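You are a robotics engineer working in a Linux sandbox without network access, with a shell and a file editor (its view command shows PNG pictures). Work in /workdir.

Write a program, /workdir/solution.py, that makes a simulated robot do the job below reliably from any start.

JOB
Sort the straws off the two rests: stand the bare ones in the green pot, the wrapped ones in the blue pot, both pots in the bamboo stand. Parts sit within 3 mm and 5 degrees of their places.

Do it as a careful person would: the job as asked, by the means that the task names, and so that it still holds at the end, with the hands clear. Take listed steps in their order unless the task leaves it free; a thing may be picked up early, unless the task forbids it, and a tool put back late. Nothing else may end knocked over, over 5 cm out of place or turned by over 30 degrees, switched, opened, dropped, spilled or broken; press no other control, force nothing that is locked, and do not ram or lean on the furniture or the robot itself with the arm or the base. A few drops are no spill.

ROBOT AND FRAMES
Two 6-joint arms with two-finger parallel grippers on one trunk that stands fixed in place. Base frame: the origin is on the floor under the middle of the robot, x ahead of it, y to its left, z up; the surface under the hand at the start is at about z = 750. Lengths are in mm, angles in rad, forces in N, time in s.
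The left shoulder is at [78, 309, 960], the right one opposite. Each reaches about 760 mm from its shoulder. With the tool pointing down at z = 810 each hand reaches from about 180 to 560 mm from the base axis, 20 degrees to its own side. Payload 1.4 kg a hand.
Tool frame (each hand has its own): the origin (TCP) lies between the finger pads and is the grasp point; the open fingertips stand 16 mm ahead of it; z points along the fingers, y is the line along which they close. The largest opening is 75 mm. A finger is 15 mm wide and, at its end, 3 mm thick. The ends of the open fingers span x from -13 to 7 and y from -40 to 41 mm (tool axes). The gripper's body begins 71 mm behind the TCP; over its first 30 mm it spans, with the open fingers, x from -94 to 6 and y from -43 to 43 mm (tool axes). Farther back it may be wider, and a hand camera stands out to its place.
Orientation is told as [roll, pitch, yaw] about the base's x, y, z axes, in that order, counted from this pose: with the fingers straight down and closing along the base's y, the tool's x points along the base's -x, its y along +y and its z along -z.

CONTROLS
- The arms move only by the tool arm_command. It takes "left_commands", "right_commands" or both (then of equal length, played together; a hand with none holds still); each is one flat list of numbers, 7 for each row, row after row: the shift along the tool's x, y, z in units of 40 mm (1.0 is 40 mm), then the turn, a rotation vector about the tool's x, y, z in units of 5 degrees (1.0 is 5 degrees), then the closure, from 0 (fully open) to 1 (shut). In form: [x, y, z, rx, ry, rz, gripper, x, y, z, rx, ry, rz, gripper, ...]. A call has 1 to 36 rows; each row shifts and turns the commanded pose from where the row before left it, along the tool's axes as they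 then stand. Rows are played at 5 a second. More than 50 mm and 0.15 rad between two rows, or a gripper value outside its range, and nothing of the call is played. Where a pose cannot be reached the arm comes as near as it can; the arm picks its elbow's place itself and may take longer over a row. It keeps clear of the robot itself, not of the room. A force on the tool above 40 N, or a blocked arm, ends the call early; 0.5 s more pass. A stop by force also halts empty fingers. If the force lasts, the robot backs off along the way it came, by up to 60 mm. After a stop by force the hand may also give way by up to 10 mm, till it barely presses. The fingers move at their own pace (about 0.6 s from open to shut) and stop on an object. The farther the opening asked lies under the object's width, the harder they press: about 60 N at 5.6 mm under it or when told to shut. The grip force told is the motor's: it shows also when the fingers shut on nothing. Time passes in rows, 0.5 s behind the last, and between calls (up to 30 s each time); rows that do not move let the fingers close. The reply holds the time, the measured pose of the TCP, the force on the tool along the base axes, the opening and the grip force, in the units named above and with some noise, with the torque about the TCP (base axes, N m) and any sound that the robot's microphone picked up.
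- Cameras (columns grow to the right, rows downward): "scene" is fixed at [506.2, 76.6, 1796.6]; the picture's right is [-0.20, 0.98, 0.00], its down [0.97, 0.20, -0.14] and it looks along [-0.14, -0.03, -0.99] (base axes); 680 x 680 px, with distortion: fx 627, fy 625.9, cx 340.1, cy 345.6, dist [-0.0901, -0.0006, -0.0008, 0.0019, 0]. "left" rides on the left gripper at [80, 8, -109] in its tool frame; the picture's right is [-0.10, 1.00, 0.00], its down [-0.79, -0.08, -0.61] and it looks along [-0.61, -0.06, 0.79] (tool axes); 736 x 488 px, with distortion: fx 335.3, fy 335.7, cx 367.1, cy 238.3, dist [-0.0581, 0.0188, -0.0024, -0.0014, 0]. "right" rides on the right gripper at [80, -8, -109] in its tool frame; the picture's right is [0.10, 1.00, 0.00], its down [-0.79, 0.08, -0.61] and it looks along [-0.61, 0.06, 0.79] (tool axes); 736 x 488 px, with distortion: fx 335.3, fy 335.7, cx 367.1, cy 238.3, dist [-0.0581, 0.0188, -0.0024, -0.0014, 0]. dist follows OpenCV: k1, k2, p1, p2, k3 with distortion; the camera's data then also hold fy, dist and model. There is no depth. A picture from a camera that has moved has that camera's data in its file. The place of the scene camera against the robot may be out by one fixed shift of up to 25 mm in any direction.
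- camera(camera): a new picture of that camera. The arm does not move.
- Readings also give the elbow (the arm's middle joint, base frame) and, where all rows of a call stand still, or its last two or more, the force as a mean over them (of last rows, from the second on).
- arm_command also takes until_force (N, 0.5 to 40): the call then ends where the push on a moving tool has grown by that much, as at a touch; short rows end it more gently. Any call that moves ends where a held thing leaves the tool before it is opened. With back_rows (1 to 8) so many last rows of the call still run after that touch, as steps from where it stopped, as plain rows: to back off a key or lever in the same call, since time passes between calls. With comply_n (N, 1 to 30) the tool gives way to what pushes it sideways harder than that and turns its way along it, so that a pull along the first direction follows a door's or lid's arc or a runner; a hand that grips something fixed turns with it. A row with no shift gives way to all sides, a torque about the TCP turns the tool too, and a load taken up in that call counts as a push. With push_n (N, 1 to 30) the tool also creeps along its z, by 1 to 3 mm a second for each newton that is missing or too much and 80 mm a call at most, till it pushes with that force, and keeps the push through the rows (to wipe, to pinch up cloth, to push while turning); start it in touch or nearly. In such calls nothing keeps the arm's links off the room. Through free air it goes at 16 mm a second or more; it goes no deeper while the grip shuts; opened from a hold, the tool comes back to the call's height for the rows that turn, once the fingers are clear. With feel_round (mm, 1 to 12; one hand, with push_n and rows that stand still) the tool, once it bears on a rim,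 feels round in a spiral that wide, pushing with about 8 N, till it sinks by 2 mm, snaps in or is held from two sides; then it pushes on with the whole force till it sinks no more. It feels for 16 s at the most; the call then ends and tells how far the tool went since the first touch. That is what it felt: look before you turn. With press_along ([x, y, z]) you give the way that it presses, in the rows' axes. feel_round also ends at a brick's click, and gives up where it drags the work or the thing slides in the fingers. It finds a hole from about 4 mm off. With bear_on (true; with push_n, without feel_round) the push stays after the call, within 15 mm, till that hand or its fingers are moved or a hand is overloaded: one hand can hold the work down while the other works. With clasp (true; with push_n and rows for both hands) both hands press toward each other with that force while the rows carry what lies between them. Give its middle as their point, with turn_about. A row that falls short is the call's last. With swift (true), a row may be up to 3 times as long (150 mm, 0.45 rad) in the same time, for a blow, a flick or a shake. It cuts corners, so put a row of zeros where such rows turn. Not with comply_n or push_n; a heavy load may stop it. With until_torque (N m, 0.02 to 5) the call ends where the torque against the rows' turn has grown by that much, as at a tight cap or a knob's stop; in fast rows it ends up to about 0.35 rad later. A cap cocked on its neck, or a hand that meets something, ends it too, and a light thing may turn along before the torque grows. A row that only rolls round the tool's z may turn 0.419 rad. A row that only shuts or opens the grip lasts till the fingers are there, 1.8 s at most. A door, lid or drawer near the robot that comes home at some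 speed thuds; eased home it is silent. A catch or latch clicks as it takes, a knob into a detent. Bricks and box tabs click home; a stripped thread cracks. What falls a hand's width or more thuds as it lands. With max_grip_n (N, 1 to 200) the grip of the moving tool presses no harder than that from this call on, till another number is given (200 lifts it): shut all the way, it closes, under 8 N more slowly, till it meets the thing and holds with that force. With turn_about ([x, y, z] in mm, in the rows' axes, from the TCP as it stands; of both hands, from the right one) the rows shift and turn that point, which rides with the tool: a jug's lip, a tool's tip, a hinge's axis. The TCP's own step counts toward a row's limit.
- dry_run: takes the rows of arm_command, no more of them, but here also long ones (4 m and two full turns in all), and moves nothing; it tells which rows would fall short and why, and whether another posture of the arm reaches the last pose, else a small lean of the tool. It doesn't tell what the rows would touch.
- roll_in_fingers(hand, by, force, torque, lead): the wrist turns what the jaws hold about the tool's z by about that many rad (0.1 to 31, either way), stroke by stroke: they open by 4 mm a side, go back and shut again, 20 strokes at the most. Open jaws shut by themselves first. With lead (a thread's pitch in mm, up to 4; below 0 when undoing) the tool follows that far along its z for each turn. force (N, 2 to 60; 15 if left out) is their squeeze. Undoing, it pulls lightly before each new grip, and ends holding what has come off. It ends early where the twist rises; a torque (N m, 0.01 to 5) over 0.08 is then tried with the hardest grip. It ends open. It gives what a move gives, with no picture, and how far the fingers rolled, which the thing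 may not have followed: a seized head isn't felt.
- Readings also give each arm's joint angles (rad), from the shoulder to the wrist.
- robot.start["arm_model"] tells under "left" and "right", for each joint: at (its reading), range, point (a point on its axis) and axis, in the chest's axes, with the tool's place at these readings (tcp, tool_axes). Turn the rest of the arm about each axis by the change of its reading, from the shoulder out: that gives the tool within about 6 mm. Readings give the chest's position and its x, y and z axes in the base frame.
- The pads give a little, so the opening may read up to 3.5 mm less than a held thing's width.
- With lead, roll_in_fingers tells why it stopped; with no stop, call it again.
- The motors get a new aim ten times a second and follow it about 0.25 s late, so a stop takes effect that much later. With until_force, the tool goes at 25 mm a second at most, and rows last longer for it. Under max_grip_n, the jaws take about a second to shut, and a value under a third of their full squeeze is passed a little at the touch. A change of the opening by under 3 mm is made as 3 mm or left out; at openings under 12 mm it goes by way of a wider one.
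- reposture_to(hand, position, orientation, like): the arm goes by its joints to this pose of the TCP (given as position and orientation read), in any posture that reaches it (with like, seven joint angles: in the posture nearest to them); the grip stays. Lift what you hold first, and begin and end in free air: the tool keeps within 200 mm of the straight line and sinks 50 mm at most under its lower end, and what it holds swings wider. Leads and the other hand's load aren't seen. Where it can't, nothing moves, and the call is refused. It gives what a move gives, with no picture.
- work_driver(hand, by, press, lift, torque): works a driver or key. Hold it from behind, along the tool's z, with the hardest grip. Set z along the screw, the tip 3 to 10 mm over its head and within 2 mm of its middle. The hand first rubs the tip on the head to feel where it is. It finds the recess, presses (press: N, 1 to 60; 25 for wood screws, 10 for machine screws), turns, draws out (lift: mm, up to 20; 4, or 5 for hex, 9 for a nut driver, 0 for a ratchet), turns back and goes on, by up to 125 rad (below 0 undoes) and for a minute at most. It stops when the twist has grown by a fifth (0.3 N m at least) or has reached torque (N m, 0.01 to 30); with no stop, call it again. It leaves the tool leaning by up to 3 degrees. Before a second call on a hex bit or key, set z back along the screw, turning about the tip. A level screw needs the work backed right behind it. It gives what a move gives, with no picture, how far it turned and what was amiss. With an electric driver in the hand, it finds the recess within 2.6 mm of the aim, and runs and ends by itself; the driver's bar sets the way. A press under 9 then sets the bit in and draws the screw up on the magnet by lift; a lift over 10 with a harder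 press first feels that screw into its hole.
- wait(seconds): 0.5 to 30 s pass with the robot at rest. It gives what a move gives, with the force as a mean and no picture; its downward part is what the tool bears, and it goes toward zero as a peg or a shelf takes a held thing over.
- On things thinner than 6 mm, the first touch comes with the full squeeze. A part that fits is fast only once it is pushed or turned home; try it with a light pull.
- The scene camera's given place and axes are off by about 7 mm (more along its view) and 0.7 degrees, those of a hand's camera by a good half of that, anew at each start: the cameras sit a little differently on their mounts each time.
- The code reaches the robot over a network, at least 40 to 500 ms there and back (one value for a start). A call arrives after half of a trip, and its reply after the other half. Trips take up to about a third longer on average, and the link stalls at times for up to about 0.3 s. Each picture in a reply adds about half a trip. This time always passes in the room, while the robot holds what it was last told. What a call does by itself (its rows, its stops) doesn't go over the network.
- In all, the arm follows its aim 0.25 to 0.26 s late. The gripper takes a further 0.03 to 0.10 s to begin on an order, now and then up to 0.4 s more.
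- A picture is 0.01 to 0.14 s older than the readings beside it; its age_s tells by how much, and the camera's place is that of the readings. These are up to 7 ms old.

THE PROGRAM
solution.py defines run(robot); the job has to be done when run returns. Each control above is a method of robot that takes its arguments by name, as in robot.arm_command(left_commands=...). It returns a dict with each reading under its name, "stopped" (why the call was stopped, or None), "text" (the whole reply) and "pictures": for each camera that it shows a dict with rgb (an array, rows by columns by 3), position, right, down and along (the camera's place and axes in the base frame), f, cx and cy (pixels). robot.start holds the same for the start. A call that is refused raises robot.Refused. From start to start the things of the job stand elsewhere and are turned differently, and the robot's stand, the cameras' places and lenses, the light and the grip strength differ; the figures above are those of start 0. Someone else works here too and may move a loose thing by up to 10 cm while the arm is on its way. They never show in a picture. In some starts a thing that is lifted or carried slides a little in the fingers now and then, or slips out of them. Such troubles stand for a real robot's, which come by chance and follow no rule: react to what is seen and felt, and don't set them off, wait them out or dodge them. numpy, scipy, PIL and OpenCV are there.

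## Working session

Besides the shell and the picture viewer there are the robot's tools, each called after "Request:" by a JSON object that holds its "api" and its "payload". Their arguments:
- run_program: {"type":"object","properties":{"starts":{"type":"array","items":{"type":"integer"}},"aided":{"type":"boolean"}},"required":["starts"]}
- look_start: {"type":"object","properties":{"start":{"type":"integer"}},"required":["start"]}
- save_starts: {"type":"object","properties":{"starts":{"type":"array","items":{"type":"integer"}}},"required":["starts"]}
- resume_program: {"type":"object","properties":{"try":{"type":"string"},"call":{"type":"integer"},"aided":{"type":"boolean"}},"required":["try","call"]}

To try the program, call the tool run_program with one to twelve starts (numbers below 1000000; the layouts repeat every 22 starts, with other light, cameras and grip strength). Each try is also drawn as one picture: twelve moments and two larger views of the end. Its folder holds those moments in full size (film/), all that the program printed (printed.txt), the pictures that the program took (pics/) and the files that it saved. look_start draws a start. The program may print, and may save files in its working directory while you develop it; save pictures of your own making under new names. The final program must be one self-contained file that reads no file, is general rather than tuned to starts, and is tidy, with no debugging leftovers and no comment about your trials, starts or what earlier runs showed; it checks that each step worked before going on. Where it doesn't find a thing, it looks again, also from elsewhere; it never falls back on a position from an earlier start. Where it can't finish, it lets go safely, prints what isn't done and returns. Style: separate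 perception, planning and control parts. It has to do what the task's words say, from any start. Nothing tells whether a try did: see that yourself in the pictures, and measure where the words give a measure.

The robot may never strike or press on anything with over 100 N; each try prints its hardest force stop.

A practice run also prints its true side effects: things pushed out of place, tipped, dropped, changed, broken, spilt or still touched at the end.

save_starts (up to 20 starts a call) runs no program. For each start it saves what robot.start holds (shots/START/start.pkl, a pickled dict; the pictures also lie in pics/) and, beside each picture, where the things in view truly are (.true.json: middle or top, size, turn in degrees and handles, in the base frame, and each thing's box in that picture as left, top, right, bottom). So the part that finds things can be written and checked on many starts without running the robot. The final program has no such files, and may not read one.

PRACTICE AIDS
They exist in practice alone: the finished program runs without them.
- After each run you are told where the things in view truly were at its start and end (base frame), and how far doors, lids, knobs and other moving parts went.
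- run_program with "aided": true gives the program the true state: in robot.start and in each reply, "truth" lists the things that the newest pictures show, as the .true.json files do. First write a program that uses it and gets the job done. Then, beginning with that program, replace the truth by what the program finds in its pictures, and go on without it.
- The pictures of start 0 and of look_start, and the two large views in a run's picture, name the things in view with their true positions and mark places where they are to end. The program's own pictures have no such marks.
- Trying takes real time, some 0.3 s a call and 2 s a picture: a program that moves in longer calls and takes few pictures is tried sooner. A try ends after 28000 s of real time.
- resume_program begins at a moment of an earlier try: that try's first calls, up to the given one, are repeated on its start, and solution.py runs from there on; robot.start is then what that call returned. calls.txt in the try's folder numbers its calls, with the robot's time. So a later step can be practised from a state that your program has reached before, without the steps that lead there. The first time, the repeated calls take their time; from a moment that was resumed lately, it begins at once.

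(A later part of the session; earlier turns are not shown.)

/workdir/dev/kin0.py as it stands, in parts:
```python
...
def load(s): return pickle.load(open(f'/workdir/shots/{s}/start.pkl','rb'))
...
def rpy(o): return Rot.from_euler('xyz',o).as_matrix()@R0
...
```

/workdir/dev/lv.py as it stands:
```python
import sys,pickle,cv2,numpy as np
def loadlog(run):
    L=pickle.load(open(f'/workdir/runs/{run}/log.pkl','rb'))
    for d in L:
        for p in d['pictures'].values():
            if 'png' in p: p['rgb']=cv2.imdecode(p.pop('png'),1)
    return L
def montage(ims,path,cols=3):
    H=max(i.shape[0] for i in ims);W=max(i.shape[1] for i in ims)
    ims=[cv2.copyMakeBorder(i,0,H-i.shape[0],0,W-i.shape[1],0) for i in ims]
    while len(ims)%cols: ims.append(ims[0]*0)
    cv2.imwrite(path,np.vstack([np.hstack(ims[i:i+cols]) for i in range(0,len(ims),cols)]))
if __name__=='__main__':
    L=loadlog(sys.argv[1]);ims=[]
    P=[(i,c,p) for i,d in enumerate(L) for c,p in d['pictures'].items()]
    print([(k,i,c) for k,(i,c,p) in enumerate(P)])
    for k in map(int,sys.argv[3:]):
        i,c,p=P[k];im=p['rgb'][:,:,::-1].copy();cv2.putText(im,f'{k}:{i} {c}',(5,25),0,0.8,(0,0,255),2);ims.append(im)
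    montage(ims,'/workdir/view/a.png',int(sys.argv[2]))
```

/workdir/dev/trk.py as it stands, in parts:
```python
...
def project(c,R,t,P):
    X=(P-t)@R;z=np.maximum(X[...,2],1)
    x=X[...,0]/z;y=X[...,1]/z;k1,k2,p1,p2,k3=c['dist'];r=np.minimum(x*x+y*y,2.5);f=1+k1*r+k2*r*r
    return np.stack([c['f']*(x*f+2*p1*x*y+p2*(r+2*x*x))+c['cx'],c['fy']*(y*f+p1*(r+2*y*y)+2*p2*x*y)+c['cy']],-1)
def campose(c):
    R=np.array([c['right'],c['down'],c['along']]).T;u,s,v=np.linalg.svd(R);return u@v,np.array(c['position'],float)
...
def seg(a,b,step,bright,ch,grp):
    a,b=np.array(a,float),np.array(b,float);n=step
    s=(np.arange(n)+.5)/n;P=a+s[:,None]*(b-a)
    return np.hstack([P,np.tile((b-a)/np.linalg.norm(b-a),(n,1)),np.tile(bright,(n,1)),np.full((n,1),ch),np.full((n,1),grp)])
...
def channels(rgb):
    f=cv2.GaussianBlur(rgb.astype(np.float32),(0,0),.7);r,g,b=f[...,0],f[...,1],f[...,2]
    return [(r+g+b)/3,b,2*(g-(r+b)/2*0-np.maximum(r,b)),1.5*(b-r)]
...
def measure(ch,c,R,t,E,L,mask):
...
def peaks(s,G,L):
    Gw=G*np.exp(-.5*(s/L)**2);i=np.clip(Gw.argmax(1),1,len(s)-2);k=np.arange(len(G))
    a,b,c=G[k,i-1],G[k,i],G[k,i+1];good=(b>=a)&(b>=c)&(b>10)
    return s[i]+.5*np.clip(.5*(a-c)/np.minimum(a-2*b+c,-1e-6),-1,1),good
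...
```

View /workdir/view/a.png

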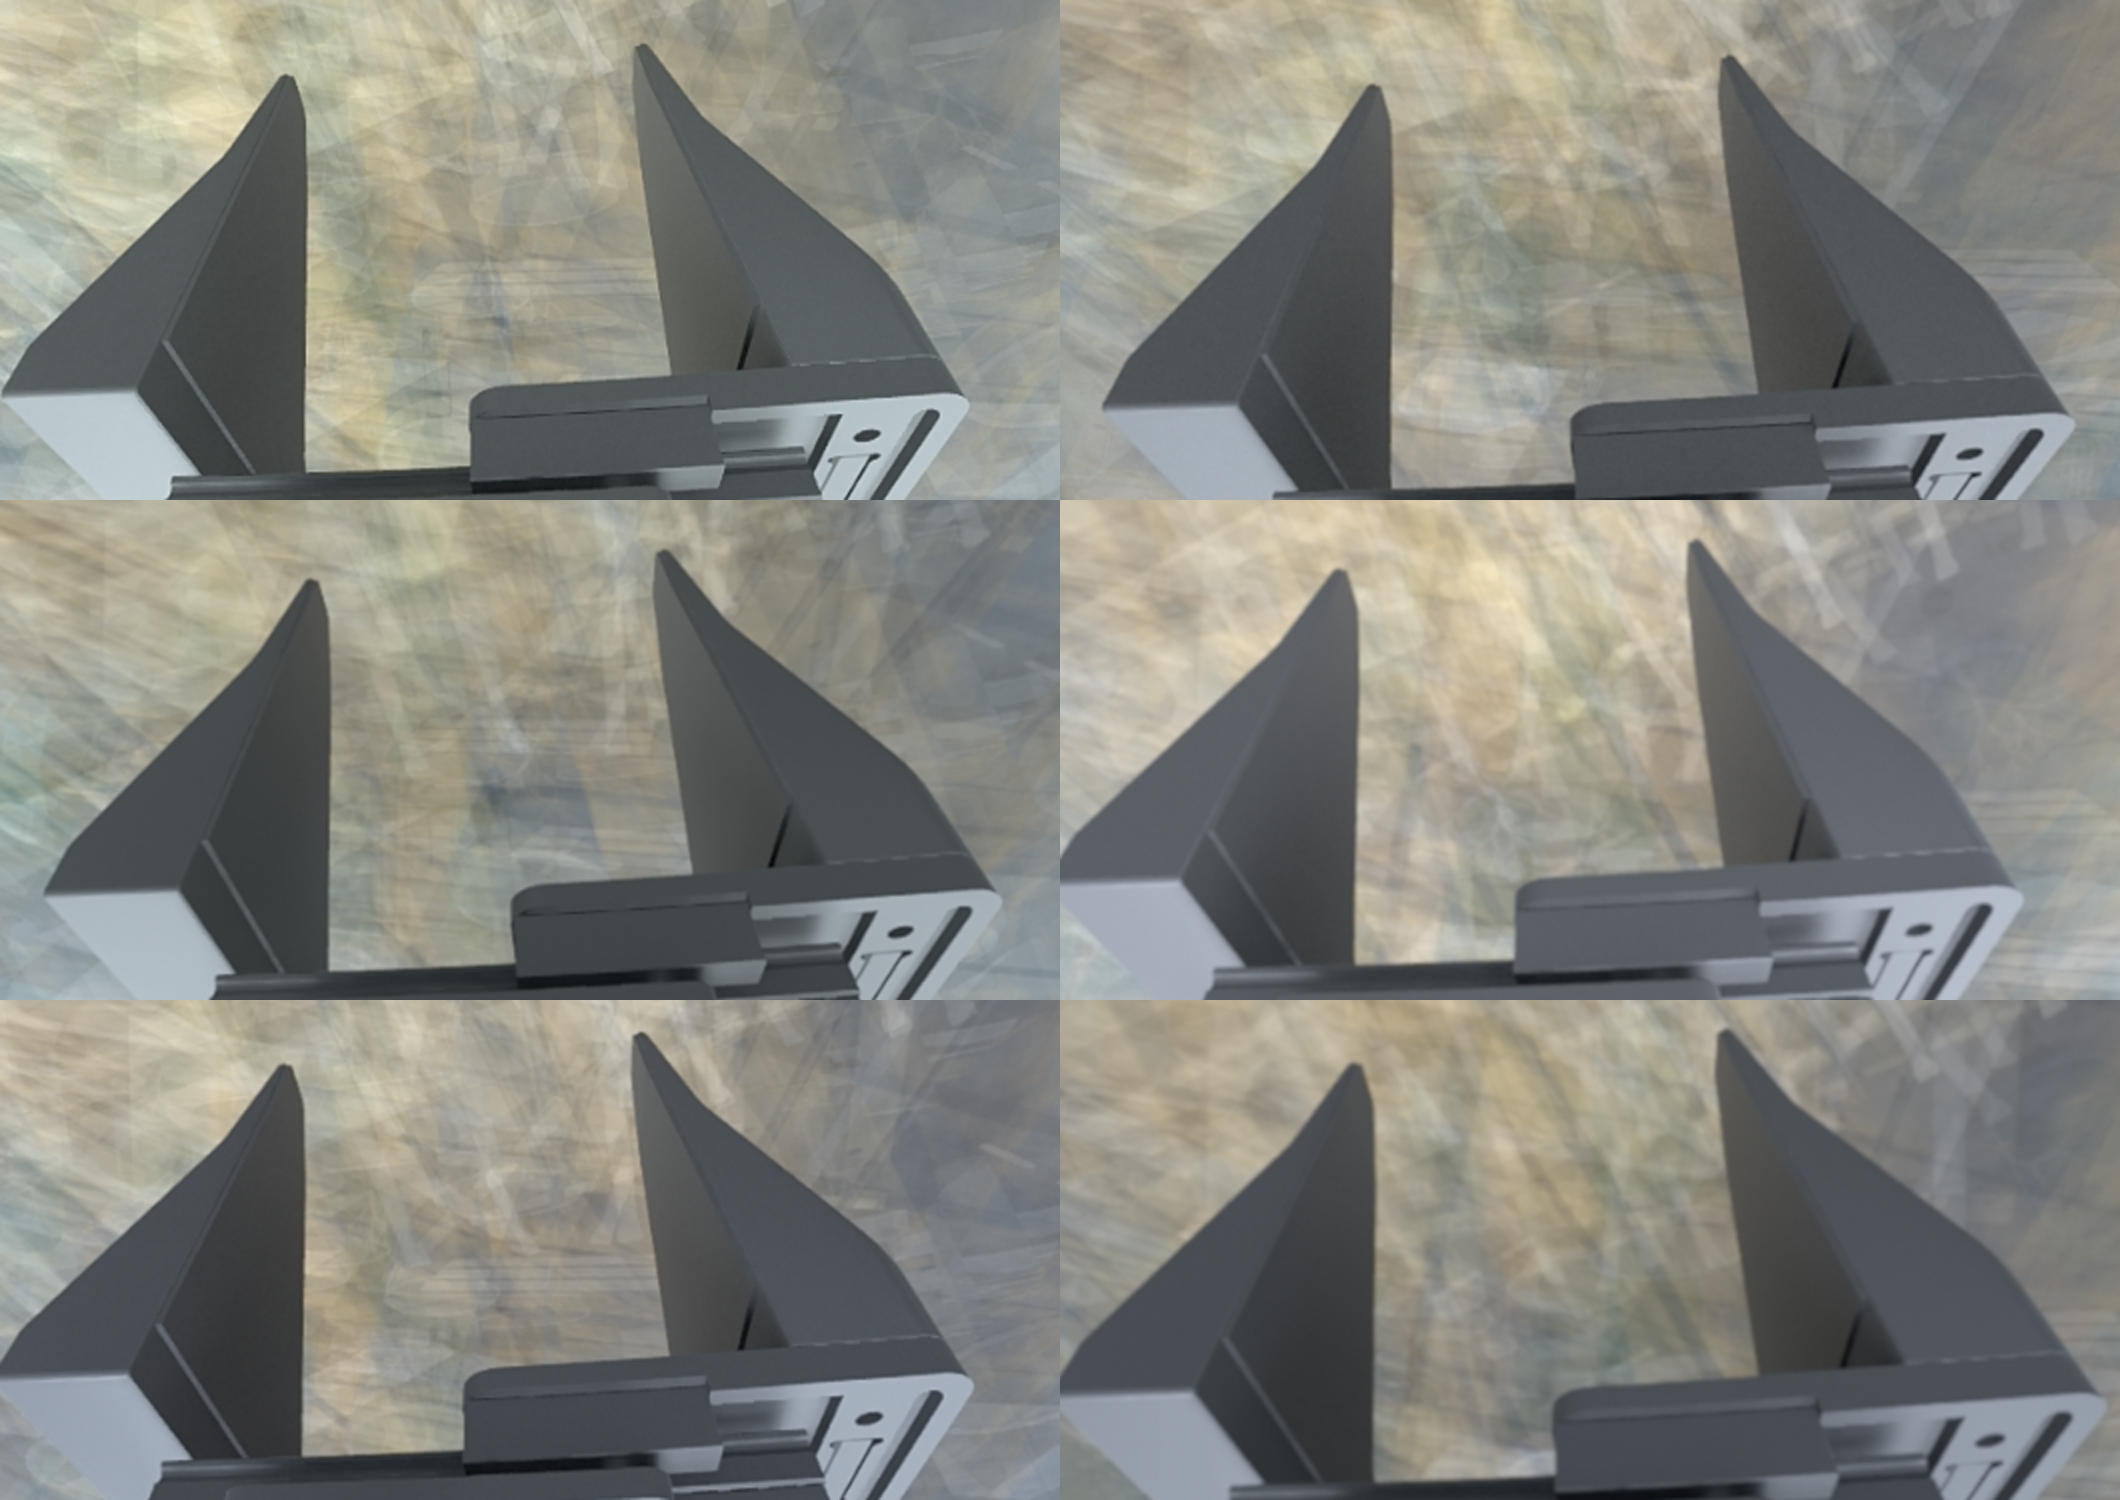

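```bash
cd /workdir/dev; cat > ff.py <<'E'
from trk import *
from kin0 import load
from scipy.ndimage import maximum_filter1d,gaussian_filter1d
c0=load(0)['pictures']['left']
# nominal mounts
for h in('left','right'):
    a=[];b=[]
    for s in range(40):
        d=load(s);R,t=campose(d['pictures'][h]);Rt=rpy(d[h+'_orientation']);a.append(Rt.T@(t-d[h+'_position']));b.append(Rot.from_matrix(Rt.T@R))
    b=Rot.concatenate(b);print(h,np.mean(a,0),np.std(a,0),b.mean().as_matrix().round(4).T.tolist(),np.degrees((b*b.mean().inv()).as_rotvec().std(0)))
    globals()['M'+h]=(b.mean().as_matrix(),np.mean(a,0))
print(set((load(s)['pictures'][h]['f'],load(s)['pictures'][h]['cx']) for s in range(40) for h in('left','right')))
V=np.array([[1,0.3,16],[1,2.5,16],[1,6,-8],[0,23,-42],[0,26,-52],  [1,0,16],[-9,0,13],[-25,0,-12],[-50,0,-32]],float)
V0=V.copy()
SEG=[(0,1,2,(0,0,1)),(1,2,6,(0,1,0)),(2,3,8,(0,1,0)),(3,4,2,(0,1,0)),(5,6,2,(0,-1,0)),(6,7,6,(0,-1,0)),(7,8,6,(0,-1,0))]
def fm(V,w):
    E=[]
    for s in(-1,1):
        W=(V+[0,w/2,0])*[1,s,1]
        for a,b,n,br in SEG:
            if a>=5 and w<45: continue
            E.append(seg(W[a],W[b],n,np.array(br)*[1,s,1],0,a))
    return np.vstack(E)
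groups=[]
for run in('005_start0','005_start8','005_start14'):
    L=loadlog(run)
    for h in('left','right'):
        P=[d['pictures'][h]['rgb'] for d in L if d['tag']=='c' and h in d['pictures']]
        g=[(channels(np.mean(P,0)),np.mean([d[h+'_grip_width'] for d in L if d['tag']=='c' and h+'_grip_width' in d]))]
        for d in L:
            if h+'_grip_width' in d: w=d[h+'_grip_width']
            if d['tag']=='finger' and h in d['pictures']: g.append((channels(d['pictures'][h]['rgb']),w))
        groups.append(dict(h=h,g=g,x=np.zeros(6)))
for s in range(40):
    if s in(0,8,14):continue
    d=load(s)
    for h in('left','right'): groups.append(dict(h=h,g=[(channels(d['pictures'][h]['rgb'])[:1]*4,d[h+'_grip_width'])],x=np.zeros(6)))
mask=np.zeros((488,736),np.uint8)
def ap(G,x): R,t=globals()['M'+G['h']];return Rot.from_rotvec(x[:3]).as_matrix()@R,t+x[3:]
hs=np.array([1e-4]*3+[.01]*3);sig=np.array([.005]*3+[2.5]*3)
def jac(G,x,E,n):
    u=project(c0,*ap(G,x),E[:,:3]);return np.stack([((project(c0,*ap(G,x+np.eye(6)[i]*hs[i]),E[:,:3])-u)*n).sum(1)/hs[i] for i in range(6)],1)
for it in range(10):
    L=[8,6,5,4,4,3,3,3,3,3][it];n_=V.size;A=np.eye(n_)/9;B=-(V-V0).ravel()/9;rr=[]
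    for G in groups if it>3 else groups[:6]:
        if it in(0,4):
            ch,w=G['g'][0];E=fm(V,w);u,n,ok,s,Gr=measure(ch,c0,*ap(G,np.zeros(6)),E,30,mask);J=jac(G,np.zeros(6),E,n);Gr=np.clip(Gr,0,15);mu=np.zeros(6);C=np.diag(sig**2*2);rng=np.random.default_rng(0)
            for w_ in(7,5,3,2):
                Gs=gaussian_filter1d(maximum_filter1d(Gr,2*w_+1,axis=1),w_,axis=1);X=rng.multivariate_normal(mu,C,3000);idx=np.clip(((X@J.T+30)*2).round().astype(int),0,len(s)-1)
                top=X[np.argsort(-Gs[np.arange(len(Gr)),idx].mean(1))[:40]];mu=top[:10].mean(0);C=np.cov(top.T)*1.5
            G['x']=mu
        Js=[];Jc=[];r=[]
        for ch,w in G['g']:
            E=fm(V,w);u,n,ok,s,Gr=measure(ch,c0,*ap(G,G['x']),E,L,mask);d,good=peaks(s,Gr,L)
            Jc.append(jac(G,G['x'],E,n)[good]);r.append(d[good])
            Js.append(np.stack([((project(c0,*ap(G,G['x']),fm(V+.01*np.eye(n_)[i].reshape(V.shape),w)[:,:3])-u)*n).sum(1)/.01 for i in range(n_)],1)[good])
        J=np.vstack(Js);Jc=np.vstack(Jc);r=np.concatenate(r);G['n']=(abs(r)<1).sum()
        if it>5 and G['n']<35: continue
        w=1/(1+(r/(L/4))**2);rr.append(r)
        Ac=np.linalg.inv(Jc.T@(Jc*w[:,None])+np.diag(1/sig**2));X=J.T@(Jc*w[:,None]);bc=Jc.T@(w*r)-G['x']/sig**2
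        A+=J.T@(J*w[:,None])-X@Ac@X.T;B+=J.T@(w*r)-X@Ac@bc;G['t']=(Ac,X,bc)
    dv=np.linalg.solve(A,B);V+=dv.reshape(V.shape)
    for G in groups:
        if 't' in G: Ac,X,bc=G.pop('t');G['x']=G['x']+Ac@(bc-X.T@dv)
    print(it,len(rr),1.48*np.median(abs(np.concatenate(rr))))
print(V.round(1).tolist())
X=np.array([G['x'] for G in groups if G['n']>=35])*[57,57,57,1,1,1];print(X[:6],X.mean(0),X.std(0),abs(X).max(0))
ims=[]
for G in groups[2:4]:
    for ch,w in G['g'][0:4:3]:
        im=cv2.cvtColor(cv2.resize((ch[0][170:420,130:660]*1.5).clip(0,255).astype(np.uint8),None,fx=2,fy=2,interpolation=cv2.INTER_CUBIC),cv2.COLOR_GRAY2BGR)
        for p in (project(c0,*ap(G,G['x']),fm(V,w)[:,:3])-[130,170])*2+.5: cv2.circle(im,tuple((p*8).astype(int)),12,(0,0,255),-1,cv2.LINE_AA,3)
        ims.append(im)
montage(ims,'/workdir/view/a.png',2)
E
export OMP_NUM_THREADS=1; time python3 ff.py
```

```text
left [  80.131    7.893 -109.219] [0.213 0.233 0.127] [[-0.0975, 0.9952, -0.0002], [-0.787, -0.0772, -0.6121], [-0.6092, -0.0595, 0.7908]] [0.052 0.062 0.067]
right [  80.247   -8.182 -109.208] [0.996 0.846 0.544] [[0.0977, 0.9952, -0.0003], [-0.7869, 0.077, -0.6122], [-0.6093, 0.0601, 0.7907]] [0.058 0.062 0.059]
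{(335.3, 367.1)}
0 6 1.7545014766881482
1 6 0.4494404366178642
2 6 0.16809105913290415
3 6 0.15536356947388238
4 80 0.47686045827976825
5 80 0.17821032541066048
6 79 0.1578390147955561
7 78 0.1550277277531213
8 79 0.1520238845102764
9 77 0.1539588498323336
[[5.4, -0.2, 14.7], [5.8, 2.7, 15.4], [5.9, 7.6, -12.0], [6.0, 22.1, -46.9], [6.5, 23.2, -51.8], [1.0, 0.1, 15.2], [-5.4, 0.1, 14.8], [-19.4, 0.2, -0.7], [-49.2, 2.4, -32.6]]
[[ 0.088 -0.448  0.076  2.254  2.845 -1.384]
 [-0.318 -0.243  0.063  4.091  2.306 -0.177]
 [-0.031  0.017 -0.085  3.473 -2.614 -2.745]
 [-0.139 -0.018  0.266 -0.351 -4.054 -1.597]
 [ 0.148 -0.038  0.219 -1.282  3.312 -2.397]
 [-0.203  0.031 -0.318 -4.549  0.311  2.386]] [-0.028 -0.008  0.012 -0.332 -0.096 -0.01 ] [0.156 0.13  0.121 3.107 2.218 3.343] [0.37  0.448 0.318 6.821 6.214 8.472]
real	0m10.434s
user	0m9.767s
sys	0m0.564s
```

View /workdir/view/a.png

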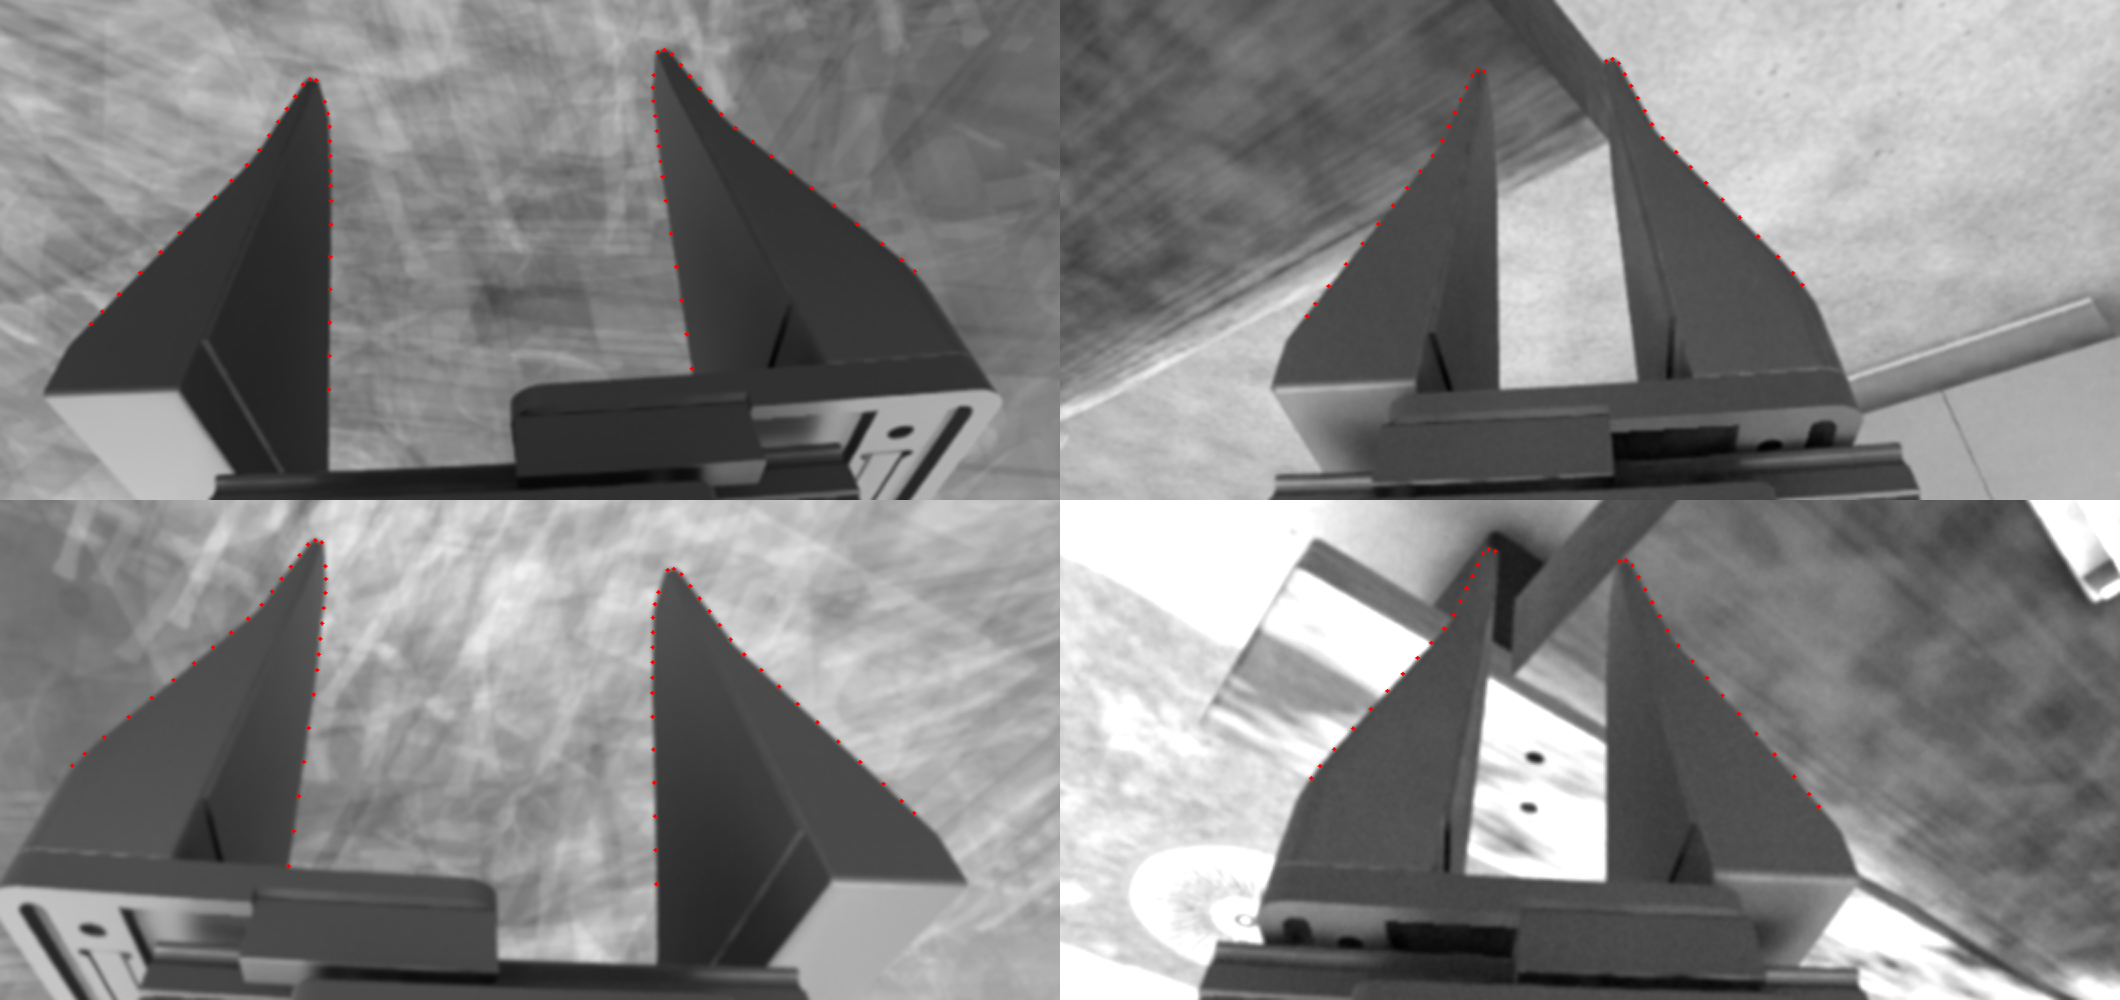

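```bash
cd /workdir; ls; ls dev runs view; cat dev/base.py
```

```text
dev
pics
runs
shots
solution.py
start0
view
dev:
ba.py
base.py
e1.py
e2.py
em.py
em2.py
ff.py
fz.py
geo.py
kin0.py
lv.py
mont.py
res1.pkl
res2.pkl
trk.py
z.py

runs:
003_start19
004_start0
005_start0
005_start14
005_start8

view:
a.png
m1.png
m2.png
m3.png
m4.png
import numpy as np, pickle, time, os
from scipy.spatial.transform import Rotation as Rot
np.set_printoptions(precision=2,suppress=True,linewidth=160)
R0=np.diag([-1.,1,-1])
def rpy(o): return Rot.from_euler('xyz',o).as_matrix()@R0
def pose(yaw=0,pitch=0,roll=0):
    """pitch>0: fingers forward"""
    return Rot.from_euler('ZYX',[yaw,-pitch,roll],degrees=True).as_matrix()@R0
class Bot:
    def __init__(s,robot):
        s.r=robot;s.last=robot.start;s.log=[]
        s.cmd={h:(np.array(robot.start[h+'_position']),rpy(robot.start[h+'_orientation'])) for h in('left','right')}
        s.g={'left':0.,'right':0.}
        s.rec('start',robot.start)
    def rec(s,tag,r):
        d={k:v for k,v in r.items() if k!='pictures'}
        d['pictures']={c:dict(p) for c,p in r.get('pictures',{}).items()}
        d['tag']=tag;d['cmd']=dict(s.cmd);s.log.append(d);s.last=r
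    def save(s):
        import cv2
        for d in s.log:
            for p in d['pictures'].values():
                if 'rgb' in p: p['png']=cv2.imencode('.png',p.pop('rgb'))[1]
        pickle.dump(s.log,open('log.pkl','wb'))
    def rows(s,h,p,R,g,n):
        p0,Ra=s.cmd[h];out=[];rv=Rot.from_matrix(Ra.T@R).as_rotvec()/n
        for i in range(n):
            out+=list(Ra.T@(np.array(p)-p0)/n/40)+list(np.degrees(rv)/5)+[g];Ra=Ra@Rot.from_rotvec(rv).as_matrix()
        return [float(x) for x in out]
    def go(s,tag='',step=35,rstep=.11,hold=1,left=None,right=None,**kw):
        T={h:t for h,t in (('left',left),('right',right)) if t is not None}
        n=1
        for h,t in T.items():
            n=max(n,int(np.ceil(np.linalg.norm(np.array(t[0])-s.cmd[h][0])/step)),int(np.ceil(Rot.from_matrix(s.cmd[h][1].T@t[1]).magnitude()/rstep)))
        a={}
        for h,t in T.items():
            if len(t)>2: s.g[h]=t[2]
            a[h+'_commands']=s.rows(h,t[0],t[1],s.g[h],n)+[0,0,0,0,0,0,s.g[h]]*hold
            s.cmd[h]=(np.array(t[0],float),t[1])
        t0=time.time();r=s.r.arm_command(**a,**kw);s.rec(tag,r)
        for h in T:
            print(tag,h,'t',r['clock'],'real %.1f'%(time.time()-t0),'cmd',s.cmd[h][0],'err',r[h+'_position']-s.cmd[h][0],'rot',np.degrees(Rot.from_matrix(rpy(r[h+'_orientation'])@s.cmd[h][1].T).as_rotvec()),'F',r[h+'_force'],'w',r[h+'_grip_width'],r[h+'_finger_force'],r['stopped'],list(r['pictures']))
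        return r
    def cam(s,c,tag=''):
        t0=time.time();r=s.r.camera(camera=c);last=s.last;s.rec(tag,r);print('cam',c,r.get('clock'),'real %.1f'%(time.time()-t0));return r

def Ry(a): c,s=np.cos(a),np.sin(a);return np.array([[c,0,s],[0,1,0],[-s,0,c]])
def Rx(a): c,s=np.cos(a),np.sin(a);return np.array([[1,0,0],[0,c,-s],[0,s,c]])
def Rz(a): c,s=np.cos(a),np.sin(a);return np.array([[c,-s,0],[s,c,0],[0,0,1]])
LO=np.array([-2.583,-1.536,0.035,-1.536,0.035,-2.059]);HI=np.array([3.019,2.059,3.054,1.536,3.107,2.059])
def FK(h,q):
    s=1 if h=='left' else -1
    R=Rz(-s*q[0]);p=np.array([60,300*s,960.])+R@[20,0,0]
    R=R@Ry(q[1]);p=p+R@[0,0,264]
    R=R@Ry(q[2]-np.pi/2);p=p+R@[245,0,60]
    R=R@Ry(q[3]-np.pi/2);p=p+R@[0,0,-74]
    R=R@Rx(s*(q[4]-np.pi/2))@Rz(s*q[5]);p=p+R@[-44,0,-166.3]
    return p,R@R0
def IK(h,p,R):
    s=1 if h=='left' else -1
    W=np.array(p)-R@[44,0,166.3]-[60,300*s,960]
    psi=np.arctan2(W[1],W[0]);M=Rz(-psi)@R@R0
    b=np.arctan2(M[0,2],M[2,2]);c=-np.arcsin(M[1,2]);d=np.arctan2(M[1,0],M[1,1])
    r=np.hypot(W[0],W[1])-20+74*np.sin(b);z=W[2]+74*np.cos(b)
    L1,L2=264,np.hypot(245,60);D=np.hypot(r,z)
    if D>L1+L2-1 or D<20: return None
    q2=np.arctan2(r,z)-np.arccos((L1**2+D*D-L2**2)/(2*L1*D))
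    q3=np.arccos((D*D-L1**2-L2**2)/(2*L1*L2))+np.arctan2(60,245)
    return np.array([-s*psi,q2,q3,b+np.pi-q2-q3,np.pi/2+s*c,s*d])
def ok(h,p,R,m=.04):
    q=IK(h,p,R);return q is not None and (q>LO+m).all() and (q<HI-m).all()
def Q(r,h): return np.delete(np.array(r[h+'_joint angles']),2)
```

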